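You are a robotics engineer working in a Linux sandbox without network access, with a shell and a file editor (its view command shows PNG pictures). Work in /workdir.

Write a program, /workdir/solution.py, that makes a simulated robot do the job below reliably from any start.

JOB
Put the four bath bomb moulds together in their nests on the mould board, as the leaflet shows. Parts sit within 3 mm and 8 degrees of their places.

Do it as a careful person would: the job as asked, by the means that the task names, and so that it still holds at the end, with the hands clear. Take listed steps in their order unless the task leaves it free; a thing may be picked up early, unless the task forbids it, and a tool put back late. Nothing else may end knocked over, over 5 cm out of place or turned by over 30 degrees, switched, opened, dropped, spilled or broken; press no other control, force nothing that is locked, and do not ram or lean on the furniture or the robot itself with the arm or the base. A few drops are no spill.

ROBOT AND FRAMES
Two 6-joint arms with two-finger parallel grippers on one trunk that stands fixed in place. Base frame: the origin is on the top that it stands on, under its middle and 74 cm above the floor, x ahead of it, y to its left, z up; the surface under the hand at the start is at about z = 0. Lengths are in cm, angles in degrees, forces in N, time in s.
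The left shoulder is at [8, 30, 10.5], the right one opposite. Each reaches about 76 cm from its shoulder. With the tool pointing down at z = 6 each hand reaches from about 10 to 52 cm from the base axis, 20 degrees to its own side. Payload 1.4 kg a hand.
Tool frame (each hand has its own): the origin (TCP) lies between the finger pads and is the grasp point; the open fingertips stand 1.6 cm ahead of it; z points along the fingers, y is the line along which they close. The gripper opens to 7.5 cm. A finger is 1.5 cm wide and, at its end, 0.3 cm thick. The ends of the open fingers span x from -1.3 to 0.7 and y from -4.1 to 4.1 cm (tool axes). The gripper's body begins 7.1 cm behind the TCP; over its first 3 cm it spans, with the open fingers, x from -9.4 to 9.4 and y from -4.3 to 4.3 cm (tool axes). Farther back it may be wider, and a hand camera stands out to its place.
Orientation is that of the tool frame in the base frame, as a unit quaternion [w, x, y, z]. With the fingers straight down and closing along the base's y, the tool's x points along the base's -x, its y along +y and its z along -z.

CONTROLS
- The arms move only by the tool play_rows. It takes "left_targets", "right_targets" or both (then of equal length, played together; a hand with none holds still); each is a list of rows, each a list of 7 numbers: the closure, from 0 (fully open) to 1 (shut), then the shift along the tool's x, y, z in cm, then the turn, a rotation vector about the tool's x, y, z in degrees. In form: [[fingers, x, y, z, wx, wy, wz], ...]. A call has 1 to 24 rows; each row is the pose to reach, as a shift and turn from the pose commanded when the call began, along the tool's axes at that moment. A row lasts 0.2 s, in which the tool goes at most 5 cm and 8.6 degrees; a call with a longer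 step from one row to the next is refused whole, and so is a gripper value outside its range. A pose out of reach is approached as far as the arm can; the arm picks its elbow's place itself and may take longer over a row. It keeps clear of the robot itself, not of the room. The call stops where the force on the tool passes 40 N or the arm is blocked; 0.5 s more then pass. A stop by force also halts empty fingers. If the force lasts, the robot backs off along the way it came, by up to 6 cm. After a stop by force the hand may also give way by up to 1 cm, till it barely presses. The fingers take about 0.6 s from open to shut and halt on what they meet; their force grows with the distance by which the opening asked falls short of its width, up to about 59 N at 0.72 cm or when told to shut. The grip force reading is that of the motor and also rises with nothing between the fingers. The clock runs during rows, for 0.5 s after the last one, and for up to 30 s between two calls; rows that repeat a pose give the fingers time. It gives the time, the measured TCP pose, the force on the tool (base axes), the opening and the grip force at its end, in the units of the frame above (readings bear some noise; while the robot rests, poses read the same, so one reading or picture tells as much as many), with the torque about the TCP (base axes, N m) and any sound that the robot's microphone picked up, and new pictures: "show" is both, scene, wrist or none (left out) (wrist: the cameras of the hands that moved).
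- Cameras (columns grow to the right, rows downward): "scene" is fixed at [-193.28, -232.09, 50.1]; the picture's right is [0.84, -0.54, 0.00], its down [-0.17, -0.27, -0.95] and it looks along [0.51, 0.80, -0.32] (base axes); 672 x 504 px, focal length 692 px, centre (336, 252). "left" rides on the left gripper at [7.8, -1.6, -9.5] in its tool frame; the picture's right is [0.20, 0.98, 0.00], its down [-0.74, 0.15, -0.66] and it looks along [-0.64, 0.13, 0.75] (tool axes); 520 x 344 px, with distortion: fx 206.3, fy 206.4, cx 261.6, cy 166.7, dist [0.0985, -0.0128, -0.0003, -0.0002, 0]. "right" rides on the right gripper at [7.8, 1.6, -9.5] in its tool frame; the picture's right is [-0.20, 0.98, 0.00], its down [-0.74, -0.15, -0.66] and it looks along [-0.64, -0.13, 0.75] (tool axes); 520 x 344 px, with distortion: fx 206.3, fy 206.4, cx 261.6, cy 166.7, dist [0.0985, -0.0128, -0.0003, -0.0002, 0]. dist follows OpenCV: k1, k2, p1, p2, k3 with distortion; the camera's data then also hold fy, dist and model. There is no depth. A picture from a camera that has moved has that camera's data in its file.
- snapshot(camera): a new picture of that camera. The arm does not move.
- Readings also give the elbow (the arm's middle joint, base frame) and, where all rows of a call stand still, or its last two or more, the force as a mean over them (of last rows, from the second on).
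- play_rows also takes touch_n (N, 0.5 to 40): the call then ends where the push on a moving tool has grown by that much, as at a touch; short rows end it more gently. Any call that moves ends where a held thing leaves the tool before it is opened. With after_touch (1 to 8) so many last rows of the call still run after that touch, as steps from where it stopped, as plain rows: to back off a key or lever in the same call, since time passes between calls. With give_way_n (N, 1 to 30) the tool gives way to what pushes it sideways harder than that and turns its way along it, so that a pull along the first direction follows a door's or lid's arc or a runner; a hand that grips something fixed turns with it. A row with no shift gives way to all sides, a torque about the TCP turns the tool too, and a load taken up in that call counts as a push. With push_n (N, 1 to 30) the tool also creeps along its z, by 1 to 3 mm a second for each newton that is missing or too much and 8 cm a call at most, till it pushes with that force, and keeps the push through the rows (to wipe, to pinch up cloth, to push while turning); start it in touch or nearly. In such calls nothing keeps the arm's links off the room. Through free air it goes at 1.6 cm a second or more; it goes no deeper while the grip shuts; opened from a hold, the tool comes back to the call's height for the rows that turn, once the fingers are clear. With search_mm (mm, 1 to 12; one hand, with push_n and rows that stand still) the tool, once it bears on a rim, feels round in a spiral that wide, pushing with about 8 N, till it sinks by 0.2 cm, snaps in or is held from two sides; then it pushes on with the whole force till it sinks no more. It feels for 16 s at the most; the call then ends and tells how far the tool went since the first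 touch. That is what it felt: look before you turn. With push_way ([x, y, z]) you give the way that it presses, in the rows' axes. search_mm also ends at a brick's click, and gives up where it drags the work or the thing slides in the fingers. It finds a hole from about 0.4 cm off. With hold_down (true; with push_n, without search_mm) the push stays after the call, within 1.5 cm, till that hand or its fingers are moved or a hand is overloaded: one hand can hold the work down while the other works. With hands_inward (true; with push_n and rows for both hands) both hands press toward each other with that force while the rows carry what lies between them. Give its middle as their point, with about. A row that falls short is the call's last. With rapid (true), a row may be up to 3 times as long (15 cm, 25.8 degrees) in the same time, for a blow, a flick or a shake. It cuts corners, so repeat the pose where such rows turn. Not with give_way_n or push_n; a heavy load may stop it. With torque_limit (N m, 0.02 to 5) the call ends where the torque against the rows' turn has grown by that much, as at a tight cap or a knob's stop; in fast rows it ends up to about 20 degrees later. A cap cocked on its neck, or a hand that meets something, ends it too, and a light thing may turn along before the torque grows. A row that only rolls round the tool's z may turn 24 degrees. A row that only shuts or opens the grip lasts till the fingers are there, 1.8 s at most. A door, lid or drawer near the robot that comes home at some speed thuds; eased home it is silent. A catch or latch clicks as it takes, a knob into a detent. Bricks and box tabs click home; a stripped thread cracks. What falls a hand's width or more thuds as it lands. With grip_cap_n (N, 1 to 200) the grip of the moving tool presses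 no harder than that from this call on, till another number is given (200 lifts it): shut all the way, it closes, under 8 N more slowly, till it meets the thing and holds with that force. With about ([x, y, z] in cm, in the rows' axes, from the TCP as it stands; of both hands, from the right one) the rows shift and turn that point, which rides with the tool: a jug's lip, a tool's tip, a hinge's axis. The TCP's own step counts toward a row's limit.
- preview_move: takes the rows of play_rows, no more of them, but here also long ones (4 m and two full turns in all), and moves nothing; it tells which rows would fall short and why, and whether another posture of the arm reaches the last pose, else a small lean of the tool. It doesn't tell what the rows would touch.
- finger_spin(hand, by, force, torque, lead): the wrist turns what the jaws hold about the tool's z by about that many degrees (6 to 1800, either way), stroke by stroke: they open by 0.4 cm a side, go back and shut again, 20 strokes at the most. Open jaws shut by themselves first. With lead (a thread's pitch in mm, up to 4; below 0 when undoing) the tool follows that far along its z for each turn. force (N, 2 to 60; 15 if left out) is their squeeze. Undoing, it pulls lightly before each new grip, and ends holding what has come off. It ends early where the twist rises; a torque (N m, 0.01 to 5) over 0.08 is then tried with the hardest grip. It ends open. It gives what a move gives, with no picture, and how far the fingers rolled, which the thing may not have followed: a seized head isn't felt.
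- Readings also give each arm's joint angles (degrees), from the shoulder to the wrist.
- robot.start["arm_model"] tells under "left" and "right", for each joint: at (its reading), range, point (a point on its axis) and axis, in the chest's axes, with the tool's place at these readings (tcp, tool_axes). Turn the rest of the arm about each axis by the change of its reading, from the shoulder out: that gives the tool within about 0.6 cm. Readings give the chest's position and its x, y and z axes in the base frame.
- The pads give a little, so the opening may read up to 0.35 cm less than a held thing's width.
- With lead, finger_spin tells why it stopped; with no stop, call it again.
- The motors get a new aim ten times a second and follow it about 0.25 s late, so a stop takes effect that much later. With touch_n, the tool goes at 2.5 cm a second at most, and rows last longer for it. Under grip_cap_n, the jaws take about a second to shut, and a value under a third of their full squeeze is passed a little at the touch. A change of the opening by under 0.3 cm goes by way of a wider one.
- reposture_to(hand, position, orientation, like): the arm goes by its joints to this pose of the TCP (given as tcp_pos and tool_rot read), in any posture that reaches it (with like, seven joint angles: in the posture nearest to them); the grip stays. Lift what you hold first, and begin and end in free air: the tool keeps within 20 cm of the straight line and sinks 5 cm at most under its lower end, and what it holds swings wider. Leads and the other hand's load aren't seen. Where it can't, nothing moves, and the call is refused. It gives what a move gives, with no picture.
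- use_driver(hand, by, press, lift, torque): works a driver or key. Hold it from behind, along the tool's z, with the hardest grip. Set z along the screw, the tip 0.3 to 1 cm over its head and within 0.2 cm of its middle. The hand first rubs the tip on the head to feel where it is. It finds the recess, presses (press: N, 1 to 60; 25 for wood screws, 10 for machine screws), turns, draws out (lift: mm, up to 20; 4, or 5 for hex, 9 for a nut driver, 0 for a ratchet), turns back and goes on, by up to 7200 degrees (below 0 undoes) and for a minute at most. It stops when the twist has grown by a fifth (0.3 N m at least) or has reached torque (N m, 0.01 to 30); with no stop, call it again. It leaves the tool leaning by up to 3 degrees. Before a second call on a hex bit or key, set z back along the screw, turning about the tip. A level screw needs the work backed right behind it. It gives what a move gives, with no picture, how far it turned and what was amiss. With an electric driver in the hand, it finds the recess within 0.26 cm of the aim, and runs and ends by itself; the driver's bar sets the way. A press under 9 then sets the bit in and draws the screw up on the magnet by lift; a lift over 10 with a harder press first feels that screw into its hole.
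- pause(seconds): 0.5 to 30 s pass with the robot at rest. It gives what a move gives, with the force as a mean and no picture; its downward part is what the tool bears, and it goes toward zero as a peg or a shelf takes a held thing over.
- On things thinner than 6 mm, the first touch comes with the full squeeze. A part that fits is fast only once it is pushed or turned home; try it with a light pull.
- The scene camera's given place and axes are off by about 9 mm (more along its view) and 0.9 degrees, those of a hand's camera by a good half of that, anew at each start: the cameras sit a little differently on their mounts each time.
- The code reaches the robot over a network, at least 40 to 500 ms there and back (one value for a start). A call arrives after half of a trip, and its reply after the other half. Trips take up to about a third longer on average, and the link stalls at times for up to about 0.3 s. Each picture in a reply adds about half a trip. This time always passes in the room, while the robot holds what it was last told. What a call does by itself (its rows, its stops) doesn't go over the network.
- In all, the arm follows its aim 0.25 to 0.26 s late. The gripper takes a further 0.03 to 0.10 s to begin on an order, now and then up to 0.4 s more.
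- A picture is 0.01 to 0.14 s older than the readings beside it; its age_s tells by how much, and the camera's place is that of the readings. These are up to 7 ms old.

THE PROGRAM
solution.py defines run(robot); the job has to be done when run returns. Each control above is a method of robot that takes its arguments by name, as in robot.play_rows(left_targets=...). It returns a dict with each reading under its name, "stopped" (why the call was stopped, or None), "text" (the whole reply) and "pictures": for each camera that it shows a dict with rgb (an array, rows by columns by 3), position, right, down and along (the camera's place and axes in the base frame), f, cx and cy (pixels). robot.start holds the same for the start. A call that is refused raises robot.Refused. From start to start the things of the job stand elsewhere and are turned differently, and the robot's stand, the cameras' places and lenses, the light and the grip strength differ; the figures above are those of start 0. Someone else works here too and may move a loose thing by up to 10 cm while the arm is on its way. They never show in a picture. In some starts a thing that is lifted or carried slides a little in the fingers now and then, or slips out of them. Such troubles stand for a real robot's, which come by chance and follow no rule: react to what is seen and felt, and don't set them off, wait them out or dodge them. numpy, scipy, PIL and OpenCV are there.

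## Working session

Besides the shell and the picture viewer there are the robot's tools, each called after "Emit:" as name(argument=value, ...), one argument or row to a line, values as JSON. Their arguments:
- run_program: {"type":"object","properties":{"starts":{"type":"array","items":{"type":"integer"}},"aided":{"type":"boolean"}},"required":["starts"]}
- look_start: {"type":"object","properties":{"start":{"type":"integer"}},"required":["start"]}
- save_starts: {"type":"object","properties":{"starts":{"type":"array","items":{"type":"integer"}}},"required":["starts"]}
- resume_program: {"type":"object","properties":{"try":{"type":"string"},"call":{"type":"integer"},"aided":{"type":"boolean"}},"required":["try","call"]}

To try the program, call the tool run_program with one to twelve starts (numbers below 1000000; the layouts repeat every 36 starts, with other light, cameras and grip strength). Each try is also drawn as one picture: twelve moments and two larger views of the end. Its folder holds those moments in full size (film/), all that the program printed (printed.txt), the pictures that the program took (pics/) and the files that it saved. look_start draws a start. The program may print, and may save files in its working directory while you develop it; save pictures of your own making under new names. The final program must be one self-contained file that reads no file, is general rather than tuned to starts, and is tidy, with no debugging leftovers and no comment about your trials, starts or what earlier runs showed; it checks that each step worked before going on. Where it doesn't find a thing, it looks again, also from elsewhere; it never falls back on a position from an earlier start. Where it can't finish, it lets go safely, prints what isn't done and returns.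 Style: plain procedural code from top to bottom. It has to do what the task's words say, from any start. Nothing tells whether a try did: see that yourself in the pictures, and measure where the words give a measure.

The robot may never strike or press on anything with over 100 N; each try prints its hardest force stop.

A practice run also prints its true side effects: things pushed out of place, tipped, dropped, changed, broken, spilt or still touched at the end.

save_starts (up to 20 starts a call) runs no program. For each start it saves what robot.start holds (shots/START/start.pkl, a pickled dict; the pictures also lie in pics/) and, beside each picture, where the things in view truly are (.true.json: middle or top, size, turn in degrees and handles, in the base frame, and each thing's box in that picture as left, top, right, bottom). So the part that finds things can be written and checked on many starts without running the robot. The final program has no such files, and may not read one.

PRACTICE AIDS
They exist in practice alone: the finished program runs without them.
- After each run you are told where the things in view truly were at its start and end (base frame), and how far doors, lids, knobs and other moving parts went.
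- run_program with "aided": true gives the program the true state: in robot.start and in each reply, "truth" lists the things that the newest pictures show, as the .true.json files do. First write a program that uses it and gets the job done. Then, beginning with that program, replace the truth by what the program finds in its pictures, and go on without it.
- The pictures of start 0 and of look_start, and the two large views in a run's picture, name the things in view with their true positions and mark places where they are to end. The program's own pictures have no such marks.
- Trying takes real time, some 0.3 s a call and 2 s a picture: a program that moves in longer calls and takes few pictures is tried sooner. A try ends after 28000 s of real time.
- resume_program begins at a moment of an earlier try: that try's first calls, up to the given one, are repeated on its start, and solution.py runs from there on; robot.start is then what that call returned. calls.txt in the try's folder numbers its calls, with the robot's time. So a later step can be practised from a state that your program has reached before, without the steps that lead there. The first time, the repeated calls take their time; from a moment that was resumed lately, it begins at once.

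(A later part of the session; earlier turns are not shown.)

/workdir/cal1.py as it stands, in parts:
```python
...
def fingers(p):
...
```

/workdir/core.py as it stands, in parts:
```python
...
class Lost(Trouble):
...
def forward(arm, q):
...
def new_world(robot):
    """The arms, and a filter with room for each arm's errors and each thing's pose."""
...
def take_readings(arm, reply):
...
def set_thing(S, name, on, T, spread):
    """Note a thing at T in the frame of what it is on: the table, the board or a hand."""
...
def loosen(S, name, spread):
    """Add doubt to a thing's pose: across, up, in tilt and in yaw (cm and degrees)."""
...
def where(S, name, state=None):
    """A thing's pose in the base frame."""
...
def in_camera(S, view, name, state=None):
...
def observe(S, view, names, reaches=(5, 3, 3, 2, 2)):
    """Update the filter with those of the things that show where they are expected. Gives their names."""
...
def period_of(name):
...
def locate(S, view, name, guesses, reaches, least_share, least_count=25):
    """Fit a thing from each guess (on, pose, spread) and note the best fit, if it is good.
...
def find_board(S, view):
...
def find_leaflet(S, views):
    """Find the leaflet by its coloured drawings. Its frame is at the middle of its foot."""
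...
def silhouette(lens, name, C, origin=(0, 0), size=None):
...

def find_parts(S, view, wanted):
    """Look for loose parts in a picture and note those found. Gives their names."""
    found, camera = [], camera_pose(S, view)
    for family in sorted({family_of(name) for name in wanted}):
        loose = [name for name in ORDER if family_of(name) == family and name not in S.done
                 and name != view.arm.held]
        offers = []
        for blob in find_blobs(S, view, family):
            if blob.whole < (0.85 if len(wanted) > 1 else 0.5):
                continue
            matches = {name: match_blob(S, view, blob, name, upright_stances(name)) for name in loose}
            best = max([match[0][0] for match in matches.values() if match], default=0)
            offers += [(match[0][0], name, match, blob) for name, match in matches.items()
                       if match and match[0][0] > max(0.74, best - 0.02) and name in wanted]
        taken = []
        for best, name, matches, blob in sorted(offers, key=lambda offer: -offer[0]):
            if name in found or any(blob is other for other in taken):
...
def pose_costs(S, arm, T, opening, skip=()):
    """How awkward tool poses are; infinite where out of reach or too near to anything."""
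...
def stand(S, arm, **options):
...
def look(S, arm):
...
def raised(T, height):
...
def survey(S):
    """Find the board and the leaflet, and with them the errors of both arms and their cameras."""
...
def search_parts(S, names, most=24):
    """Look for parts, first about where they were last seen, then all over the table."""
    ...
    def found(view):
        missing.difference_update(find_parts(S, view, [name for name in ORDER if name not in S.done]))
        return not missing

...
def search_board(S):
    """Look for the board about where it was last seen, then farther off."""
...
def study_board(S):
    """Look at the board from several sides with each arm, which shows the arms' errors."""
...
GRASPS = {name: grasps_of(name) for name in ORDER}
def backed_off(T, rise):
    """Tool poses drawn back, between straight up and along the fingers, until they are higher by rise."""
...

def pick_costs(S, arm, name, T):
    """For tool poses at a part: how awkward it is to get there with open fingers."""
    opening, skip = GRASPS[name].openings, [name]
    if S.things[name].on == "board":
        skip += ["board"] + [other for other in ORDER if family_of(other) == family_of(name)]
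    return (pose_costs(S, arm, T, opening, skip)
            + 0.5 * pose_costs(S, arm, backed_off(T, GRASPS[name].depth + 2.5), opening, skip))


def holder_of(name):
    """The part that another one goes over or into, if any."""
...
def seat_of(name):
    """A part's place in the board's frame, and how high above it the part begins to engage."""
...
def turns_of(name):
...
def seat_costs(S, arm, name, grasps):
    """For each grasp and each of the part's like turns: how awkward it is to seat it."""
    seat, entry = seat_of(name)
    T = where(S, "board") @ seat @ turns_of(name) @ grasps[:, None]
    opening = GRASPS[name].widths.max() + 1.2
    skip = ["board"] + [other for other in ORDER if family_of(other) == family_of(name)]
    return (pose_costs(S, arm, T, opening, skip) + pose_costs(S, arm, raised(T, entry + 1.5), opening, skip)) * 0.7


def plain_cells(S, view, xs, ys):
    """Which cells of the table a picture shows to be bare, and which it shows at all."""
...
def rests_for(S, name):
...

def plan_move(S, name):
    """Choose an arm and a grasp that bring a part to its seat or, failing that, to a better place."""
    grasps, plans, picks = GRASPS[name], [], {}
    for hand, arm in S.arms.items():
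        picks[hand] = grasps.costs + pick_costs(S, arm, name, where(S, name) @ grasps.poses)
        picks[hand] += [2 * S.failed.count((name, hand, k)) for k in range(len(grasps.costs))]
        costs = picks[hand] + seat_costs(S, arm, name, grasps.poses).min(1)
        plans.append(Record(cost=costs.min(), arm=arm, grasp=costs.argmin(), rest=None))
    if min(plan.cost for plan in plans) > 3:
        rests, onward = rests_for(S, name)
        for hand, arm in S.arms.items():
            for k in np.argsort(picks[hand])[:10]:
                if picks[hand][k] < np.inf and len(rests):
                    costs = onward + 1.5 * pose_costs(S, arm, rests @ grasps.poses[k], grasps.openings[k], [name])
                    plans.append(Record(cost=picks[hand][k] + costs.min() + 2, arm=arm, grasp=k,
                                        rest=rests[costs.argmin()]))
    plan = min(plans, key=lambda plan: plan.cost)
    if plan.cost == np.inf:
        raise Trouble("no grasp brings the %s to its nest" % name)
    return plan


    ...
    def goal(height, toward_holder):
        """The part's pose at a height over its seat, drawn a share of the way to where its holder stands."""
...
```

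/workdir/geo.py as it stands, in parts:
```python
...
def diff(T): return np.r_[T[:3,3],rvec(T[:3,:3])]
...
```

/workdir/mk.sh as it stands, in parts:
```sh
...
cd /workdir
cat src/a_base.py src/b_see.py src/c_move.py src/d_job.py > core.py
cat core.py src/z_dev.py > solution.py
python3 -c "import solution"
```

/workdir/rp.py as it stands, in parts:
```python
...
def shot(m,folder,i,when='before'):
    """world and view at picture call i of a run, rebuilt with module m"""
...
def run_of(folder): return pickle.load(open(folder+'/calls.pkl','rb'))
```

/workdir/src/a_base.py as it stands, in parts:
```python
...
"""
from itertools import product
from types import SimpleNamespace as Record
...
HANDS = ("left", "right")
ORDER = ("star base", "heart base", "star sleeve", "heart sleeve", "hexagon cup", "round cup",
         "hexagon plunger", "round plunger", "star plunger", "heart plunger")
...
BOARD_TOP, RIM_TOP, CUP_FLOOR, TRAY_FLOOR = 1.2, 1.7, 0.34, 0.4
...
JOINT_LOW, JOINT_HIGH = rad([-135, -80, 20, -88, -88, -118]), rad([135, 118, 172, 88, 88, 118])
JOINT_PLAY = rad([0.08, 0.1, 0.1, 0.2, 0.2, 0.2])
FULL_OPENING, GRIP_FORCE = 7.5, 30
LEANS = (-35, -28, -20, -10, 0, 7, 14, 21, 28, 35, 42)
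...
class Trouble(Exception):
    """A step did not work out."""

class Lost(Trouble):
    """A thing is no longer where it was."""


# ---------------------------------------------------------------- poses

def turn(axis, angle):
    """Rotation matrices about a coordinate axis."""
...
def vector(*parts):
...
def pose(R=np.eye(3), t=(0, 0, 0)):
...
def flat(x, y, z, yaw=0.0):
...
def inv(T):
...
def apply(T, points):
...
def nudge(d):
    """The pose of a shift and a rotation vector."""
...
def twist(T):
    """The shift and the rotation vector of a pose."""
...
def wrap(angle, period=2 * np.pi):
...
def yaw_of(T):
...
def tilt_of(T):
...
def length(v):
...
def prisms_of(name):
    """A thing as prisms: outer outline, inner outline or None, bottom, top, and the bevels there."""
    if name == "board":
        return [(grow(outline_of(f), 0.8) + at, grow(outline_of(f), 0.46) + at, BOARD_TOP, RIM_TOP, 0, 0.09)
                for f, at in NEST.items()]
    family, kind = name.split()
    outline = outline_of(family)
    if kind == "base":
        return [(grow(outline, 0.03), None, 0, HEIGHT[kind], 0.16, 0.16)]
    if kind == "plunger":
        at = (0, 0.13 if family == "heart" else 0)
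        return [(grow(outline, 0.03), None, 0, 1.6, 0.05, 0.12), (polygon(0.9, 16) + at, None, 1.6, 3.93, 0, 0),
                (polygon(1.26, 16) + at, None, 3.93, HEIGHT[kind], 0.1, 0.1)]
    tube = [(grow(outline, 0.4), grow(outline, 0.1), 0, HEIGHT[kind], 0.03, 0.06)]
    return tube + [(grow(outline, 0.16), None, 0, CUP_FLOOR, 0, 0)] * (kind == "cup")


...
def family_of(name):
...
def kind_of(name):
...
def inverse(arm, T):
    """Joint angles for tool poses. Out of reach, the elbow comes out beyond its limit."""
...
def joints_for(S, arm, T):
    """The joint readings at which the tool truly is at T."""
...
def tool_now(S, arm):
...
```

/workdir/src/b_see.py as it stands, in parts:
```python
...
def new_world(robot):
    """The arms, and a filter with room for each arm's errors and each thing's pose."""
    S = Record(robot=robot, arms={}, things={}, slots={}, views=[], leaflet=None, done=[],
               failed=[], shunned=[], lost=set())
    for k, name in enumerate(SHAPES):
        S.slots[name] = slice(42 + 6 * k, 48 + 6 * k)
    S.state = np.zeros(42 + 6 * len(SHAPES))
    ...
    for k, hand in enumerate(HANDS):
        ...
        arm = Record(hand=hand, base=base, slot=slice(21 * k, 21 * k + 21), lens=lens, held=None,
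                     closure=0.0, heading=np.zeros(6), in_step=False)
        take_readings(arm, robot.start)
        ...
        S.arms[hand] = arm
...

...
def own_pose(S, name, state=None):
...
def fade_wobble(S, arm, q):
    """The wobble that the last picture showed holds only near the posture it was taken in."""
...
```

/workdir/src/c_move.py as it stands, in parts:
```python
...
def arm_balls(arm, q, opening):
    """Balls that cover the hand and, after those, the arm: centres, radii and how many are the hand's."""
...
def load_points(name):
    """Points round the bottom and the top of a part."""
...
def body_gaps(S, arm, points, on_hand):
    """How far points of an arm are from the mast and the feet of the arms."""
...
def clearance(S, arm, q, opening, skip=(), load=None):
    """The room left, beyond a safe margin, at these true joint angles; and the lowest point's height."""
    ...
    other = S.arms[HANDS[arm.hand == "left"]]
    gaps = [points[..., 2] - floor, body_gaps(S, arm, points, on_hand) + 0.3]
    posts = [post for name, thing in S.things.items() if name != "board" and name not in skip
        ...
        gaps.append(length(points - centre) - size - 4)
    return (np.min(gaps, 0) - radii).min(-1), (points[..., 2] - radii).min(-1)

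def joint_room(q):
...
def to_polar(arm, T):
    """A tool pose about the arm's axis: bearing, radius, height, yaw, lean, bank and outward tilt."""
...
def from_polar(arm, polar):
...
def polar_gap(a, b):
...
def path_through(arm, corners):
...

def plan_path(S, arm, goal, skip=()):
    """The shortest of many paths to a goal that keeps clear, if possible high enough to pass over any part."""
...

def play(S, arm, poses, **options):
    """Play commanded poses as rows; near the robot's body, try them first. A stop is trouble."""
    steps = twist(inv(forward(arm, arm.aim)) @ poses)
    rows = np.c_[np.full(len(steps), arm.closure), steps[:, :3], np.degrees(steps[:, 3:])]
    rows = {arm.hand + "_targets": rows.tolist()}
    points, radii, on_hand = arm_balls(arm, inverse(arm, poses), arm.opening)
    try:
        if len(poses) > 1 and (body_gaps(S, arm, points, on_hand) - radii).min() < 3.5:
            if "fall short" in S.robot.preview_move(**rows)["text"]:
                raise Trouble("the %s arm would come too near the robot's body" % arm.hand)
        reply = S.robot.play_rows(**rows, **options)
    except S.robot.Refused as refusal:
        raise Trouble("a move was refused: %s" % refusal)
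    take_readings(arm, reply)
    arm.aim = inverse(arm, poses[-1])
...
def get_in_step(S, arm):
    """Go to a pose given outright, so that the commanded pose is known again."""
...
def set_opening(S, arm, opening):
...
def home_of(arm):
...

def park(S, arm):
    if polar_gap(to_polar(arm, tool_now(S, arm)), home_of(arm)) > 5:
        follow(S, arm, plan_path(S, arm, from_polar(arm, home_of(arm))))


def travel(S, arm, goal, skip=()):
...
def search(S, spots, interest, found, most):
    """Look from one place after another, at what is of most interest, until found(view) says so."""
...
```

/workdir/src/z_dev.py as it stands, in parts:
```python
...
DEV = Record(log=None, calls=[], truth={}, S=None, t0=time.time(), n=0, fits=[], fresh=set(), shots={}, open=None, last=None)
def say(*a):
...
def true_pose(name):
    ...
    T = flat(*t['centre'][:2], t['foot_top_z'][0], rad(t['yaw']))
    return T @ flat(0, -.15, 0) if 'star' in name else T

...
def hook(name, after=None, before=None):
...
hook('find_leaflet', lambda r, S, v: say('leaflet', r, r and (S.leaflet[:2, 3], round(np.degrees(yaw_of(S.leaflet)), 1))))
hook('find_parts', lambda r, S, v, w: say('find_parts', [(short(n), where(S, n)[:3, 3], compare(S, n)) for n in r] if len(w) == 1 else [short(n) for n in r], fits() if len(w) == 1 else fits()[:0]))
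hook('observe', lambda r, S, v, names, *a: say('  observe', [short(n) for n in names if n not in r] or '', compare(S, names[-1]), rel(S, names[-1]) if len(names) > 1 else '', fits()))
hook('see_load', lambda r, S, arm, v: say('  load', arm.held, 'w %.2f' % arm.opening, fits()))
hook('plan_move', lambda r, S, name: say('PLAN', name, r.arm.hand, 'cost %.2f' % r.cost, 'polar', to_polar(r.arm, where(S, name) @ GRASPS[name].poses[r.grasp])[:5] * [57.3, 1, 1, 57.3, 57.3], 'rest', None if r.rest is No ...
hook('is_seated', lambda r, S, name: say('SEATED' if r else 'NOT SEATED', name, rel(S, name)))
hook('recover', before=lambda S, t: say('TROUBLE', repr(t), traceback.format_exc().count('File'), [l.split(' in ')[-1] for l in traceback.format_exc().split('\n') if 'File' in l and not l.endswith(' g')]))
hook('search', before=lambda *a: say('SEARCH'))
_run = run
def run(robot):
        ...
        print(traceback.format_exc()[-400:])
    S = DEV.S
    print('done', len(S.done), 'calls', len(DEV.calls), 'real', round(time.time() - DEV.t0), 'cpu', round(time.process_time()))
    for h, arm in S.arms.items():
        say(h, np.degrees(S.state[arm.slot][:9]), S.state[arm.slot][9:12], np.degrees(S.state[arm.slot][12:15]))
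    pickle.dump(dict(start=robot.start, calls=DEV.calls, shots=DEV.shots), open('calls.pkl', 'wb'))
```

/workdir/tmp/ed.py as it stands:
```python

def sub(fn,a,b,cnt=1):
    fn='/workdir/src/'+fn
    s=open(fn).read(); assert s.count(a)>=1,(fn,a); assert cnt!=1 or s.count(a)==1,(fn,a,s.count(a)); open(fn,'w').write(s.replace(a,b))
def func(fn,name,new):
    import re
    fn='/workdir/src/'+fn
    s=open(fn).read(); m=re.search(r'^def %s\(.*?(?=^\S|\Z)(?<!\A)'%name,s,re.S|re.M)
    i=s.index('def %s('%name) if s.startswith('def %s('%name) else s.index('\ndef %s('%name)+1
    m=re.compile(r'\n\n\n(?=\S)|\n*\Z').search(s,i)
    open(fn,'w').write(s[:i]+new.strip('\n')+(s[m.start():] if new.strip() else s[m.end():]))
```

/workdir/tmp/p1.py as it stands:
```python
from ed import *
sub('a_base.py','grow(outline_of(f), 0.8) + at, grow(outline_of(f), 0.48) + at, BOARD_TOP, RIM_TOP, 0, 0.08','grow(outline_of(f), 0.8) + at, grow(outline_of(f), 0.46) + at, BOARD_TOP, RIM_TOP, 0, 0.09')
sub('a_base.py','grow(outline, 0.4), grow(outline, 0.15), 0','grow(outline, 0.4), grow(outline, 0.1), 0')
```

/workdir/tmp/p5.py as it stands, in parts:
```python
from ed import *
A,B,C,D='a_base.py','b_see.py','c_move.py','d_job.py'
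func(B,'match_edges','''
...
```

```bash
cd /workdir; export OMP_NUM_THREADS=1; python3 - <<'E'
import core as m,rp,numpy as np
np.set_printoptions(precision=2,suppress=True,linewidth=220,floatmode='fixed',sign=' ')
f='runs/011_start20';D=rp.run_of(f)
S,v=rp.shot(m,f,405);h=v.arm.hand;arm=S.arms[h]
for a,b in((209,224),(401,416)):
  for i in range(a,b+1):
    n,k,r=D['calls'][i-1]
    if n!='play_rows': continue
    m.take_readings(arm,r);aim=D['calls'][i][2]['aim'][h]
    t=[x for x in r.get('truth') or [] if x['name']=='star mould sleeve' and r['pictures']]
    print(i,len(k[h+'_targets']),'aim',m.forward(arm,aim)[:3,3],'read-aim',m.forward(arm,arm.q)[:3,3]-m.forward(arm,aim)[:3,3],'F',r[h+'_contact_force'],'w',r[h+'_grip_width'],r[h+'_grasp_force'],t and (t[0]['centre'],t[0]['tilt']),r['stopped'])
  print()
E
```

```text
209 1 aim [ 38.46 -23.00   6.61] read-aim [-0.30 -0.04 -0.08] F [-0.1, -1.1, -0.3] w 5.44 26.1 ([37.9, -23.3, 4.8], 0) None
210 2 aim [ 38.42 -23.24   6.49] read-aim [-0.17  0.10  0.04] F [0.3, 0.2, 0.3] w 5.44 26.0 [] None
211 2 aim [ 38.36 -23.12   6.58] read-aim [-0.12 -0.00 -0.04] F [0.3, 0.3, 0.7] w 5.44 25.9 [] None
212 2 aim [ 38.33 -23.13   6.56] read-aim [-0.05 -0.01 -0.05] F [0.0, 0.0, -0.7] w 5.44 26.1 [] None
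213 1 aim [ 38.33 -23.13   6.56] read-aim [-0.05 -0.01 -0.06] F [0.5, 0.4, -0.8] w 5.44 26.0 ([38.0, -23.4, 4.8], 0) None
214 3 aim [ 38.28 -23.27   5.68] read-aim [-0.02  0.05  0.18] F [0.8, 0.6, 0.4] w 5.44 26.4 [] None
215 2 aim [ 38.22 -23.13   5.55] read-aim [-0.08 -0.00  0.18] F [-0.1, 0.1, 0.1] w 5.44 25.8 [] None
216 2 aim [ 38.32 -23.14   5.21] read-aim [-0.23 -0.07  0.17] F [1.2, 0.5, 1.5] w 5.44 26.7 [] None
217 2 aim [ 38.47 -23.12   5.21] read-aim [-0.39 -0.00 -0.04] F [0.2, -0.1, -0.4] w 5.44 26.0 [] None
218 2 aim [ 38.64 -23.26   4.89] read-aim [-0.56 -0.00  0.20] F [-0.8, 0.7, 2.7] w 5.44 26.1 [] None
219 2 aim [ 38.77 -23.04   4.65] read-aim [-0.71 -0.04  0.40] F [-3.2, -0.9, 2.8] w 5.44 26.5 [] None
220 1 aim [ 38.77 -23.04   4.65] read-aim [-0.71 -0.06  0.40] F [-2.1, -1.1, 4.3] w 5.44 26.0 ([37.8, -23.4, 3.4], 0) None
221 2 aim [ 38.93 -23.08   4.40] read-aim [-0.87 -0.03  0.63] F [-2.2, 0.4, 7.9] w 5.44 26.3 [] None
222 2 aim [ 38.87 -23.13   4.11] read-aim [-0.81  0.02  0.90] F [-3.3, 0.6, 7.0] w 5.44 26.2 [] None
223 1 aim [ 38.87 -23.13   4.11] read-aim [-0.81  0.02  0.90] F [-3.2, -0.1, 7.2] w 5.44 26.2 ([37.8, -23.4, 3.4], 0) None
224 1 aim [ 38.87 -23.13   4.11] read-aim [-0.01  0.16  0.57] F [0.5, 0.1, -0.3] w 6.85 0.0 [] None

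401 1 aim [ 38.20 -23.06   6.59] read-aim [ 0.06 -0.02 -0.03] F [1.1, 0.5, -0.4] w 5.44 26.4 ([38.2, -23.4, 4.8], 2) None
402 2 aim [ 38.39 -23.01   6.69] read-aim [-0.15 -0.06 -0.13] F [-0.6, 0.5, -0.1] w 5.44 26.2 [] None
403 2 aim [ 38.72 -23.13   6.95] read-aim [-0.34 -0.03 -0.30] F [-0.9, 0.2, 0.6] w 5.44 26.1 [] None
404 2 aim [ 38.67 -22.93   6.97] read-aim [-0.27 -0.11 -0.26] F [0.5, -0.1, -0.1] w 5.44 26.0 [] None
405 1 aim [ 38.67 -22.93   6.97] read-aim [-0.27 -0.11 -0.26] F [-0.7, -1.0, -0.8] w 5.44 26.2 ([38.4, -23.4, 4.9], 2) None
406 3 aim [ 38.56 -22.97   5.92] read-aim [-0.03 -0.11  0.71] F [-0.6, -0.4, 4.1] w 5.44 26.4 [] None
407 3 aim [ 38.40 -22.94   5.17] read-aim [ 0.25 -0.11  1.36] F [-1.9, -0.5, 7.7] w 5.44 25.9 [] None
408 3 aim [ 37.87 -22.90   4.18] read-aim [ 0.85 -0.08  2.24] F [-3.4, 0.3, 11.1] w 5.44 26.3 [] None
409 3 aim [ 37.29 -23.12   3.37] read-aim [ 1.47  0.09  3.00] F [-1.5, -0.3, 15.2] w 5.44 25.7 [] None
410 3 aim [ 36.69 -23.15   2.52] read-aim [ 2.22  0.15  3.70] F [-4.0, 0.1, 17.8] w 5.46 26.4 [] None
411 2 aim [ 36.09 -23.13   2.46] read-aim [ 2.78  0.22  3.77] F [-2.5, -0.9, 16.1] w 5.46 27.0 [] None
412 1 aim [ 36.09 -23.13   2.46] read-aim [ 2.79  0.22  3.77] F [-1.0, -0.1, 16.5] w 5.46 27.0 ([38.8, -23.2, 4.7], 4) None
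413 4 aim [ 35.70 -23.35   2.00] read-aim [ 4.13  0.29  3.75] F [1.5, -0.6, 11.4] w 5.43 27.2 [] None
414 3 aim [ 35.04 -23.01   1.88] read-aim [ 4.76 -0.06  3.84] F [1.5, -2.2, 12.8] w 5.43 27.7 [] None
415 1 aim [ 35.04 -23.01   1.88] read-aim [ 4.76 -0.06  3.84] F [0.4, -1.3, 11.1] w 5.43 27.0 ([39.7, -23.5, 4.6], 23) None
416 1 aim [ 35.04 -23.01   1.88] read-aim [ 4.77 -0.06  3.84] F [0.5, -0.8, 12.1] w 5.43 27.2 [] None
```

```bash
cd /workdir/tmp; cat > p2.py <<'E'
from ed import *
sub('a_base.py','JOINT_PLAY = rad([0.08, 0.1, 0.1, 0.2, 0.2, 0.2])','FRICTION = rad([0.12, 0.33, 0.27, 0.2, 0.25, 0.22])')
sub('a_base.py','FULL_OPENING, GRIP_FORCE = 7.5, 30','FULL_OPENING, GRIP_FORCE = 7.5, 45')
sub('a_base.py','from itertools import product','import re\nfrom itertools import product')
sub('b_see.py','heading=np.zeros(6)','sag=np.zeros(6)')
sub('b_see.py','failed=[], shunned=[], lost=set())','failed=[], shunned=[], lost=set(), slack=0.0)')
sub('b_see.py','''    if name == "board":
        k, outline = k[outline], outline[outline]
''','''    if name == "board":
        if any(thing.on != "table" for thing in S.things.values()):
            outline &= ~shape.hollow[k] | (shape.other[k, 2] < 0)
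        k, outline = k[outline], outline[outline]
''')
sub('c_move.py','''    gaps = [points[..., 2] - floor, body_gaps(S, arm, points, on_hand) + 0.3]''','''    gaps = [points[..., 2] - floor, (body_gaps(S, arm, points, on_hand) + radii + 1.2) / 2]''')
sub('c_move.py','''    return (np.min(gaps, 0) - radii).min(-1), (points''','''    return (np.min(gaps, 0) - radii).min(-1) + S.slack, (points''')
func('c_move.py','plan_path','''
def rows_for(arm, poses):
    steps = twist(inv(forward(arm, arm.aim)) @ poses)
    rows = np.c_[np.full(len(steps), arm.closure), steps[:, :3], np.degrees(steps[:, 3:])]
    return {arm.hand + "_targets": rows.tolist()}


def kept_from(S, arm, q):
    """Which of these joint commands the robot's own guard would cut short. It is asked only near its body."""
    q = q[np.linspace(0, len(q) - 1, min(len(q), 24)).round().astype(int)]
    points, radii, on_hand = arm_balls(arm, q, arm.opening)
    short = None
    if (body_gaps(S, arm, points, on_hand) - radii).min() < 3:
        try:
            short = re.search(r"fall short: row ([\\d, ]+)", S.robot.preview_move(**rows_for(arm, forward(arm, q)))["text"])
        except S.robot.Refused:
            pass
    return np.isin(np.arange(1, len(q) + 1), list(map(int, re.findall(r"\\d+", short[1]))) if short else [])


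def clear_paths(S, arm, goal, opening):
    """Paths to a goal that keep clear: first the shortest that are high enough to pass over any part."""
    a, b = to_polar(arm, tool_now(S, arm)), to_polar(arm, goal)
    load = apply(own_pose(S, arm.held), load_points(arm.held)) if arm.held else None
    random, routes, others = np.random.default_rng(0), [[a, b]], []
    for k in range(500):
        height, radius, tilt = random.uniform((8, 18, -0.3), (20, 55, 0.4))
        vias = np.array([a, b])
        vias[:, 1] = np.clip(vias[:, 1], min(radius, 22), radius)
        vias[:, 2] = np.maximum(vias[:, 2], height)
        vias[:, 6] = max(tilt, 0) * (k % 3 > 0)
        if k % 2:
            vias += random.normal(0, (0.15, 3, 1.5, 0.2, 0.1, 0, 0), (2, 7))
        routes.append([a, *vias, b])
    for route in sorted(routes, key=lambda route: sum(map(polar_gap, route, route[1:]))):
        path = path_through(arm, route)
        q = inverse(arm, path)
        room = joint_room(q - S.state[arm.slot][:6])
        if room.min() < min(room[0], room[-1], rad(2)) - 0.005:
            continue
        gap, lowest = clearance(S, arm, q, opening, load=load)
        way = np.r_[0, np.cumsum(length(np.diff(path[:, :3, 3], axis=0)))]
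        spare = gap - np.minimum(1.2, np.minimum(gap[0] + 0.15 * way, gap[-1] + 0.15 * (way[-1] - way)))
        aside = [length(path[:, :2, 3] - path[end, :2, 3]) for end in (0, -1)]
        above = lowest - np.minimum(7, np.minimum(lowest[0] + 0.6 * aside[0], lowest[-1] + 0.6 * aside[1]))
        if spare.min() > -0.2 and above.min() > -1:
            yield path
        elif spare.min() > -0.2 or gap.min() > min(gap[0], gap[-1], 0) - 0.1:
            others.append((min(spare.min(), -0.2) + 0.1 * min(above.min(), 0), path))
    yield from (path for _, path in sorted(others, key=lambda other: -other[0]))


def plan_path(S, arm, goal, opening, onward=()):
    """A clear path to a goal that the robot's guard lets the arm follow, and go on from to further poses."""
    for _, path in zip(range(12), clear_paths(S, arm, goal, opening)):
        short = kept_from(S, arm, joints_for(S, arm, np.array([*path[1:], *onward])) + arm.sag)
        if not short.any():
            return path
        if short[-1]:
            break
    raise Trouble("there is no clear way for the %s arm" % arm.hand)
''')
func('c_move.py','play','''
def play(S, arm, poses, **options):
    """Play commanded poses as rows. A stop is trouble."""
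    try:
        reply = S.robot.play_rows(**rows_for(arm, poses), **options)
    except S.robot.Refused as refusal:
        raise Trouble("a move was refused: %s" % refusal)
    take_readings(arm, reply)
    arm.aim = inverse(arm, poses[-1])
    if reply["stopped"] or "out of reach" in reply["text"]:
        arm.aim, arm.in_step = arm.q, False
        raise Trouble("the %s arm stopped: %s" % (arm.hand, reply["stopped"] or "it fell short"))
    return reply
''')
func('c_move.py','follow','''
def drag(motion):
    """How far the command has to lead the joints against their friction in this motion."""
    return FRICTION * np.tanh(motion / rad(0.15))


def note_sag(arm, motion, trust):
    """What the joints trail their command by, beyond friction, is sag under their load."""
    arm.sag = np.clip(arm.sag + trust * (arm.aim - arm.q - drag(motion) - arm.sag), -rad(2), rad(2))


def follow(S, arm, path):
    """Run along true tool poses, starting and ending each call gently."""
    q = np.clip(joints_for(S, arm, path) + arm.sag, JOINT_LOW, JOINT_HIGH)
    q += (arm.aim - q[0]) * np.linspace(1, 0, len(q))[:, None]
    steps = twist(inv(forward(arm, q[:-1])) @ forward(arm, q[1:]))
    effort = np.r_[0, np.cumsum(np.maximum(length(steps[:, :3]) / 2.6, length(steps[:, 3:]) / rad(5.2)) + 1e-6)]
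    marks = np.linspace(0, effort[-1], int(effort[-1] / 21) + 2)
    for start, end in zip(marks, marks[1:]):
        s = np.linspace(0, 1, int(end - start) + 4)[1:]
        at = start + (end - start) * s * s * (3 - 2 * s)
        play(S, arm, forward(arm, vector(*[np.interp(at, effort, angles) for angles in q.T])))
    note_sag(arm, q[-1] - q[-2], 0.8)
''')
func('c_move.py','park','''
def park(S, arm):
    if polar_gap(to_polar(arm, tool_now(S, arm)), home_of(arm)) > 5:
        follow(S, arm, plan_path(S, arm, from_polar(arm, home_of(arm)), arm.opening))
''')
func('c_move.py','travel','''
def travel(S, arm, goal, opening=None, onward=()):
    """Take an arm to a pose, with the other arm out of its way and, if given, a new opening."""
    park(S, S.arms[HANDS[arm.hand == "left"]])
    fade_wobble(S, arm, joints_for(S, arm, goal))
    path = plan_path(S, arm, goal, opening or arm.opening, onward)
    if opening:
        set_opening(S, arm, opening)
    follow(S, arm, path)
    if not arm.in_step:
        get_in_step(S, arm)
''')
func('c_move.py','creep','''
def creep(S, arm, goal, tolerance, tries, point=np.eye(4), free=True):
    """Bring a point that rides with the tool straight to a pose close by, making up for sag and friction."""
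    wanted = joints_for(S, arm, goal @ inv(point))
    if joint_room(wanted) < -rad(2):
        raise Trouble("the %s arm is at the end of its reach" % arm.hand)
    for _ in range(tries):
        q, start, end = arm.q, forward(arm, arm.q), forward(arm, wanted)
        step = twist(inv(start) @ end)
        if max(length(((end - start) @ point)[:3, 3] * (1, 1, 0.5)), 4 * length(step[3:])) < tolerance:
            break
        count = min(21, int(max(length(step[:3]) / 0.7, length(step[3:]) / rad(3))) + 1)
        path = inverse(arm, start @ nudge(np.minimum(np.arange(count + 2) / count, 1)[:, None] * step))
        path = np.clip(path + arm.sag + drag(wanted - q), JOINT_LOW, JOINT_HIGH)[count == 1:]
        if count > 1 and kept_from(S, arm, path).any():
            raise Trouble("the %s arm would come too near the robot's body" % arm.hand)
        play(S, arm, forward(arm, path))
        note_sag(arm, arm.q - q, 0.4 * free)
''')
E
python3 p2.py; cd ..; grep -n "skip" src/c_move.py | head -20
```

```text
55:def clearance(S, arm, q, opening, skip=(), load=None):
66:    posts = [post for name, thing in S.things.items() if name != "board" and name not in skip
70:    if "board" not in skip:
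84:def pose_costs(S, arm, T, opening, skip=()):
90:        gap = clearance(S, arm, q[ok], np.broadcast_to(opening, ok.shape)[ok], skip)[0]
```

```bash
cd /workdir/tmp; cat > p3.py <<'E'
from ed import *
sub('a_base.py','''class Lost(Trouble):
    """A thing is no longer where it was."""
''','''class Lost(Trouble):
    """A thing is no longer where it was."""


class NoWay(Trouble):
    """There is no clear path to a pose."""
''')
sub('c_move.py','raise Trouble("there is no clear way for the %s arm" % arm.hand)','raise NoWay("there is no clear way for the %s arm" % arm.hand)')
s=open('/workdir/src/d_job.py').read()
s=s[:s.index('def plan_move(')]+'''def plan_moves(S, name):
    """Arms and grasps that bring a part to its seat or else to a better place, the best first."""
    grasps, plans, picks = GRASPS[name], [], {}
    for hand, arm in S.arms.items():
        picks[hand] = grasps.costs + pick_costs(S, arm, name, where(S, name) @ grasps.poses)
        picks[hand] += [2 * S.failed.count((name, hand, k)) for k in range(len(grasps.costs))]
        costs = picks[hand] + seat_costs(S, arm, name, grasps.poses).min(1)
        plans += [Record(cost=costs[k], arm=arm, grasp=k, rest=None) for k in np.argsort(costs)[:20]]
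    yield from sorted((plan for plan in plans if plan.cost <= 3), key=lambda plan: plan.cost)
    plans = [plan for plan in plans if plan.cost > 3]
    rests, onward = rests_for(S, name)
    for hand, arm in S.arms.items():
        for k in np.argsort(picks[hand])[:20]:
            if picks[hand][k] < np.inf and len(rests):
                costs = onward + 1.5 * pose_costs(S, arm, rests @ grasps.poses[k], grasps.openings[k], [name])
                plans.append(Record(cost=picks[hand][k] + costs.min() + 2, arm=arm, grasp=k,
                                    rest=rests[costs.argmin()]))
    yield from sorted((plan for plan in plans if plan.cost < np.inf), key=lambda plan: plan.cost)


# ---------------------------------------------------------------- picking

def on_board(S):
    return ["board"] + [name for name, thing in S.things.items() if thing.on == "board"]


def move_thing(S, name, on, spread):
    """Note that a part, where it is now, has passed to a hand, the board or the table."""
    under = tool_now(S, S.arms[on]) if on in HANDS else where(S, "board") if on == "board" else np.eye(4)
    set_thing(S, name, on, inv(under) @ where(S, name), spread)


def approach(S, name):
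    """Take a hand over a part by the best plan that there is a way for, with less room to spare if need be."""
    grasps = GRASPS[name]
    for S.slack in (0, 0.3, 0.6):
        for plan in plan_moves(S, name):
            T = where(S, name) @ grasps.poses[plan.grasp]
            try:
                travel(S, plan.arm, backed_off(T, grasps.depth + 2.5), grasps.openings[plan.grasp], [T])
                return plan
            except NoWay:
                continue
    raise Trouble("no grasp brings the %s to its nest" % name)


def see_part(S, arm, name):
    """Look whether a part that is not held is still there, or near by, and what stands around it."""
    view = look(S, arm)
    if S.things[name].on == "board":
        seen = observe(S, view, on_board(S))
    else:
        S.views.append(view)
        seen = find_parts(S, view, [name])
        find_parts(S, view, [other for other in ORDER if other != name and other not in S.done], 0.85)
    if name not in seen:
        raise Lost(name)


def pick(S, name):
    """Go over a part, check by sight that all is as planned, grip it and lift it."""
    grasps = GRASPS[name]
    for _ in range(4):
        plan, planned = approach(S, name), where(S, name)
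        arm, G = plan.arm, grasps.poses[plan.grasp]
        S.failed.append((name, arm.hand, plan.grasp))
        see_part(S, arm, name)
        change = twist(inv(planned) @ where(S, name))
        room = clearance(S, arm, inverse(arm, where(S, name) @ G), arm.opening, beside(S, name))[0]
        if length(change[:3]) < 1.5 and length(change[3:]) < rad(12) and room > -0.25:
            break
        S.failed.pop()
    else:
        raise Trouble("the %s does not keep its place" % name)
    creep(S, arm, backed_off(where(S, name) @ G, grasps.depth + 0.6), 0.2, 2)
    if name not in observe(S, look(S, arm), [name]):
        raise Lost(name)
    creep(S, arm, where(S, name) @ G, 0.1, 3)
    set_opening(S, arm, 0)
    stand(S, arm)
    if not -0.7 < arm.opening - grasps.widths[plan.grasp] < 0.4:
        set_opening(S, arm, grasps.openings[plan.grasp])
        raise Lost(name)
    lift = seat_of(name)[1] + 1 if S.things[name].on == "board" else 2.0
    move_thing(S, name, arm.hand, (0.25, 0.15, 2, 5))
    arm.held, arm.attempts = name, 0
    creep(S, arm, raised(tool_now(S, arm), lift), 0.3, 1)
    see_load(S, arm, look(S, arm))
    S.failed.pop()
    return plan


def check_grip(arm):
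    if arm.opening < 1:
        raise Trouble("the %s has left the fingers" % arm.held)


def see_load(S, arm, view):
    """Measure how the part sits in the fingers."""
    name = arm.held
    check_grip(arm)
    T = own_pose(S, name)
    guesses = [(arm.hand, T, (0.3, 0.3, 4, 6))]
    guesses += [(arm.hand, pose(turn(1, rad(swing)), (0, 0, slide)) @ T, (0.4, 0.4, 6, 6))
                for slide, swing in ((0.6, 0), (0, 14), (0, -14), (0.6, 14), (0.6, -14), (0, 28), (0, -28))]
    if not (locate(S, view, name, guesses[:1], (12, 8, 5, 3, 3, 2, 2), 0.7)
            or locate(S, view, name, guesses, (16, 12, 8, 5, 3, 3, 2, 2), 0.55)):
        raise Trouble("the %s does not show in the fingers" % name)


# ---------------------------------------------------------------- placing

def carry(S, arm, T, tolerance, tries, free=True):
    """Creep until the held part is at T."""
    creep(S, arm, T, tolerance, tries, own_pose(S, arm.held), free)
    check_grip(arm)


def see_work(S, arm):
    """One picture of the held part and the board, which shows how they stand to each other."""
    view, name = look(S, arm), arm.held
    check_grip(arm)
    loosen(S, name, (0.015, 0.015, 0.15, 0.15))
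    loosen(S, "board", (0.01, 0, 0, 0.03))
    seen = observe(S, view, on_board(S) + [name])
    if name not in seen:
        see_load(S, arm, view)
    if not set(seen) - {name}:
        if not (find_board(S, view) and observe(S, view, on_board(S) + [name])):
            raise Lost("board")


def off_seat(S, name):
    """A part's pose as seen from its seat."""
    return inv(where(S, "board") @ seat_of(name)[0]) @ where(S, name)


def turned_by(name, T):
    """How far a part at T is turned from the nearest of the turns in which it looks alike."""
    return wrap(yaw_of(T), period_of(name)) * (family_of(name) != "round")


def goal_of(S, name, height, toward_holder=1.0):
    """A part's pose at a height over its seat, drawn a share of the way to where its holder stands."""
    now, holder = off_seat(S, name), holder_of(name)
    T = off_seat(S, holder) if holder else np.eye(4)
    yaw = yaw_of(now) - turned_by(name, now) + toward_holder * turned_by(name, T)
    return where(S, "board") @ seat_of(name)[0] @ flat(*(toward_holder * T[:2, 3]), height, yaw)


def miss_of(S, name, goal):
    """How far a part's bottom outline is off to the side of a goal."""
    T = inv(goal) @ where(S, name)
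    return length(T[:2, 3]) + 2 * abs(turned_by(name, T))


def hover(S, arm, name):
    """Bring the held part over its seat, wherever the board turns out to be."""
    seat, entry = seat_of(name)
    for _ in range(4):
        costs = seat_costs(S, arm, name, inv(own_pose(S, name))[None])[0]
        if costs.min() == np.inf:
            raise Trouble("this grasp does not reach the nest of the %s" % name)
        T = where(S, "board") @ seat @ turns_of(name)[costs.argmin()] @ inv(own_pose(S, name))
        over, board = raised(T, entry + np.arange(4, 1, -0.5)), where(S, "board")
        travel(S, arm, over[np.argmax(pose_costs(S, arm, over, arm.opening, kin_of(name)) < np.inf)], None, [T])
        see_work(S, arm)
        change = twist(inv(board) @ where(S, "board"))
        if length(change[:3]) < 1.5 and length(change[3:]) < rad(8):
            return
    raise Trouble("the board does not keep its place")


def lower_past(S, arm, name, edge, toward_holder):
    """Line the held part up just over an edge and lower it past. Where it catches, try a little to one side."""
    for shift in ((0, 0), (0, 0), (0.14, 0), (-0.14, 0), (0, 0.14), (0, -0.14)):
        aside = pose(t=tool_now(S, arm)[:3, :2] @ shift * (1, 1, 0))
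        for _ in range(3):
            carry(S, arm, aside @ goal_of(S, name, edge + 0.3, toward_holder), 0.07, 3)
            see_work(S, arm)
            if miss_of(S, name, aside @ goal_of(S, name, edge, toward_holder)) < 0.11:
                break
        carry(S, arm, aside @ goal_of(S, name, edge - 0.55, toward_holder), 0, 1, False)
        if off_seat(S, name)[2, 3] > edge - 0.25:
            carry(S, arm, aside @ goal_of(S, name, max(edge - 0.9, -0.3), toward_holder), 0, 1, False)
        if off_seat(S, name)[2, 3] < edge - 0.25:
            return
    raise Trouble("the %s does not go in" % name)


def let_go(S, arm, on):
    """Open the fingers a little and draw them out over the part."""
    name = arm.held
    move_thing(S, name, on, (0.15, 0.1, 1.5, 3))
    arm.held = None
    set_opening(S, arm, arm.opening + 1.3)
    stand(S, arm)
    creep(S, arm, backed_off(tool_now(S, arm), GRASPS[name].depth + 2.5), 0.5, 1)


def insert(S, arm, name):
    """Bring the held part over its seat, line it up by sight, lower it and let go."""
    entry, holder = seat_of(name)[1], holder_of(name)
    hover(S, arm, name)
    carry(S, arm, goal_of(S, name, entry + 1.2), 0.2, 1)
    see_work(S, arm)
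    lower_past(S, arm, name, entry, 1)
    if holder:
        loosen(S, holder, (0.06, 0, 0, 1))
    if kind_of(name) == "sleeve":
        lower_past(S, arm, name, RIM_TOP - BOARD_TOP, 0.2)
    if kind_of(name) == "plunger":
        for height in np.linspace(entry - 0.5, 0.05, 4)[1:]:
            carry(S, arm, goal_of(S, name, height), 0, 1, False)
            if off_seat(S, name)[2, 3] > height + 0.6:
                break
    see_work(S, arm)
    if off_seat(S, name)[2, 3] > 0.45 or tilt_of(off_seat(S, name)) > rad(5):
        raise Trouble("the %s does not go down" % name)
    let_go(S, arm, "board")


def is_seated(S, name):
    T = off_seat(S, name)
    return length(T[:2, 3]) < 0.27 and abs(T[2, 3]) < 0.27 and abs(turned_by(name, T)) < rad(6) and tilt_of(T) < rad(4)


def note_seated(S, name):
    """A seated part stands level at the height of its seat."""
    T = off_seat(S, name)
    set_thing(S, name, "board", seat_of(name)[0] @ flat(*T[:2, 3], 0, yaw_of(T)), (0.08, 0.01, 0.1, 1.5))
    S.done.append(name)


def set_down(S, arm, name, rest):
    """Stand the held part on the table, having looked that the place is bare."""
    T = rest @ inv(own_pose(S, name))
    over = raised(T, np.arange(7, 2, -1.0))
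    travel(S, arm, over[np.argmax(pose_costs(S, arm, over, arm.opening) < np.inf)], None, [T])
    view = look(S, arm)
    if arm.attempts < 5:
        see_load(S, arm, view)
    view.free &= cv2.dilate(silhouette(arm.lens, name, in_camera(S, view, name)).astype(np.uint8),
                            np.ones((17, 17))) == 0
    bare, shown = plain_cells(S, view, *(rest[:2, 3:] + np.arange(-2.5, 2.6, 0.5)))
    if (shown & ~bare).sum() > 25 and arm.attempts < 7:
        S.shunned.append((*rest[:2, 3], 0, 9))
        raise Trouble("the place for the %s is taken" % name)
    carry(S, arm, raised(rest, 1.2), 0.2, 2)
    carry(S, arm, rest, 0.1, 2, False)
    let_go(S, arm, "table")


def put_away(S, arm):
    """Stand the held part on a bare place from which it can be picked afresh."""
    name = arm.held
    rests, costs = rests_for(S, name)
    if len(rests):
        costs = np.minimum(costs, 20) + 1.5 * pose_costs(S, arm, rests @ inv(own_pose(S, name)), arm.opening + 1.3)
    if costs.min(initial=np.inf) == np.inf:
        raise Trouble("there is no place to put the %s down" % name)
    set_down(S, arm, name, rests[costs.argmin()])


# ---------------------------------------------------------------- the job

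def advance(S, name):
    """Bring a part from wherever it is to its seat, or to a place from which that can be done."""
    if "board" in S.lost:
        search_board(S)
    arm = S.arms.get(S.things[name].on) if name in S.things else None
    if arm is None:
        S.slack = 0
        if (name in S.lost or name not in S.things) and not search_parts(S, [name]):
            raise Trouble("the %s is not to be seen" % name)
        if S.things[name].on == "board" and is_seated(S, name):
            return note_seated(S, name)
        plan = pick(S, name)
        arm = plan.arm
        if plan.rest is not None:
            return set_down(S, arm, name, plan.rest)
    arm.attempts += 1
    if arm.attempts > 3:
        return put_away(S, arm)
    insert(S, arm, name)
    see_part(S, arm, name)
    if is_seated(S, name):
        note_seated(S, name)


def recover(S, trouble):
    """Note what has got lost, and draw a hand that is among the things up into the open."""
    if isinstance(trouble, Lost):
        S.lost.add(trouble.args[0])
    for arm in S.arms.values():
        if arm.held:
            stand(S, arm)
        if arm.held and arm.opening < 1:
            S.lost.add(arm.held)
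            set_thing(S, arm.held, "table", flat(*where(S, arm.held)[:2, 3], 0), (5, 0, 0, 0))
            arm.held = None
        T = tool_now(S, arm)
        if arm.held and length(off_seat(S, arm.held)[:2, 3]) < 2:
            rise = seat_of(arm.held)[1] + 1.5 - off_seat(S, arm.held)[2, 3]
        else:
            rise = min(9 - T[2, 3], 3)
        if rise > 0:
            creep(S, arm, raised(T, rise) if arm.held else backed_off(T, rise), 0.5, 1)


def put_in_place(S, name):
    """Keep at a part until it is seated. Tells whether it is."""
    for _ in range(12):
        try:
            advance(S, name)
        except Trouble as trouble:
            print("%s: %s" % (name, "lost sight of the %s" % trouble if isinstance(trouble, Lost) else trouble))
            try:
                recover(S, trouble)
            except Trouble:
                pass
        if name in S.done:
            return True
    return False


def run(robot):
    S = new_world(robot)
    survey(S)
    study_board(S)
    for view in S.views:
        find_parts(S, view, ORDER, 0.85)
    missing = [name for name in ORDER if name not in S.things]
    if missing:
        search_parts(S, missing)
    find_leaflet(S, S.views)
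    for name in ORDER:
        if not put_in_place(S, name):
            break
    for arm in S.arms.values():
        park(S, arm)
'''
open('/workdir/src/d_job.py','w').write(s)
func('d_job.py','pick_costs','''
def kin_of(name):
    return [other for other in ORDER if family_of(other) == family_of(name)]


def beside(S, name):
    """The things that the fingers come close to when they grip a part."""
    return ["board"] + kin_of(name) if S.things[name].on == "board" else [name]


def pick_costs(S, arm, name, T):
    """For tool poses at a part: how awkward it is to get there with open fingers."""
    grasps = GRASPS[name]
    return (pose_costs(S, arm, T, grasps.openings, beside(S, name))
            + 0.5 * pose_costs(S, arm, backed_off(T, grasps.depth + 2.5), grasps.openings, beside(S, name)))
''')
sub('d_job.py','''    skip = ["board"] + [other for other in ORDER if family_of(other) == family_of(name)]
    return (pose_costs(S, arm, T, opening, skip) + pose''','''    skip = ["board"] + kin_of(name)
    return (pose_costs(S, arm, T, opening, skip) + pose''')
sub('b_see.py','def find_parts(S, view, wanted):','def find_parts(S, view, wanted, least_whole=0.5):')
sub('b_see.py','blob.whole < (0.85 if len(wanted) > 1 else 0.5)','blob.whole < least_whole')
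sub('c_move.py','find_parts(S, view, [name for name in ORDER if name not in S.done]))','find_parts(S, view, [name for name in ORDER if name not in S.done], 0.85))')
sub('z_dev.py',"hook('find_parts', lambda r, S, v, w:","hook('find_parts', lambda r, S, v, w, *a:")
sub('z_dev.py',"hook('plan_move', lambda r, S, name: say('PLAN', name, r.arm.hand, 'cost %.2f' % r.cost,","hook('approach', lambda r, S, name: say('PLAN', name, r.arm.hand, 'cost %.2f' % r.cost, 'slack', S.slack,")
sub('z_dev.py',"hook('search',","""hook('carry', lambda r, S, arm, T, tol, tries, free=True: say('    carry', 'h %.2f' % off_seat(S, arm.held)[2, 3], 'miss', where(S, arm.held)[:3, 3] - T[:3, 3], 'F', DEV.calls[-1][2].get(arm.hand + '_contact_force'), '' if free else 'push'))
hook('kept_from', lambda r, S, arm, q: r.any() and say('GUARD', np.flatnonzero(r), len(r)))
hook('let_go', before=lambda S, arm, on: setattr(DEV, 'last', arm.held))
hook('search',""")
sub('z_dev.py',"return T @ flat(0, -.15, 0) if 'star' in name else T","return T @ flat(0, -.08 if 'sleeve' in name else -.15, 0) if 'star' in name else T")
sub('z_dev.py',"    S = DEV.S\n    print('done'","    S = DEV.S\n    print('\\n'.join(l[:150] for l in open('log.txt').read().split('\\n') if 'MOVED' in l or 'STOPPED' in l)[:900])\n    print('done'")
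E
python3 p3.py; cd ..; ./mk.sh; python3 -m pyflakes core.py 2>/dev/null | head
```

```text
(no output)
```

Emit:
run_program(
  starts=[20],
  aided=true,
)

```text
start 20: the program ran to its end; ended at 605 s after 364 calls; force stops 0; side effects: none; picture: runs/012_start20/film.png
truly, at the start (base frame, cm): mould board middle [33.4, -19.0, 0.9], turned -90.0 degrees; heart mould sleeve middle [17.8, -51.1, 2.2], turned 127.0 degrees; heart mould plunger middle [16.3, -25.8, 2.7], turned 5.0 degrees; star mould base middle [34.0, -63.4, 0.7], turned -167.0 degrees; star mould sleeve middle [22.7, 19.4, 2.2], turned -117.0 degrees; star mould plunger middle [33.0, 17.9, 2.7], turned -34.0 degrees; round mould cup middle [14.6, -2.8, 2.2], turned 107.0 degrees; round mould plunger middle [45.2, -55.0, 2.7], turned 4.0 degrees; hexagon mould cup middle [29.1, -44.0, 2.6], turned 120.0 degrees; hexagon mould plunger middle [48.3, 9.1, 2.7], turned -160.0 degrees; blue hose plug middle [37.2, 31.5, 4.5], turned -90.0 degrees; red hose plug middle [37.2, 26.0, 4.5], turned -90.0 degrees; blue air hose middle [27.6, 35.5, 1.5]; red air hose middle [24.1, 35.0, 1.1]; blue hose plug middle [37.2, 39.5, 4.5], turned -90.0 degrees; mould leaflet middle [52.9, -19.0, 13.3], turned -90.0 degrees
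truly, at the end (base frame, cm): mould board middle [33.4, -19.0, 0.9], turned -91.0 degrees; heart mould base middle [37.7, -14.8, 1.9], turned -91.0 degrees; heart mould sleeve middle [37.7, -14.8, 3.4], turned -91.0 degrees; heart mould plunger middle [16.3, -25.8, 2.7], turned 5.0 degrees; star mould sleeve middle [37.7, -23.5, 3.4], turned -163.0 degrees; star mould plunger middle [33.0, 17.9, 2.7], turned -34.0 degrees; round mould cup middle [29.4, -14.6, 3.4], turned 77.0 degrees; round mould plunger middle [45.2, -55.0, 2.7], turned 4.0 degrees; hexagon mould cup middle [29.3, -23.3, 3.4], turned -150.0 degrees; hexagon mould plunger middle [26.9, -48.1, 3.1], turned 150.0 degrees; red air hose middle [24.1, 35.0, 1.1]; plunger pan middle [32.4, -42.5, 0.6], turned -90.0 degrees; bath bomb press middle [47.1, 48.0, 14.4], turned -90.0 degrees
hexagon plunger: the hexagon plunger does not show in the fingers
hexagon plunger: the hexagon plunger does not show in the fingers
hexagon plunger: the hexagon plunger does not show in the fingers
hexagon plunger: the hexagon plunger does not go down
hexagon plunger: the hexagon plunger does not go down
hexagon plunger: the hexagon plunger does not go down
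hexagon plunger: the hexagon plunger does not go down
hexagon plunger: the hexagon plunger does not go down
hexagon plunger: the hexagon plunger does not go down

done 6 calls 364 real 939 cpu 61
```

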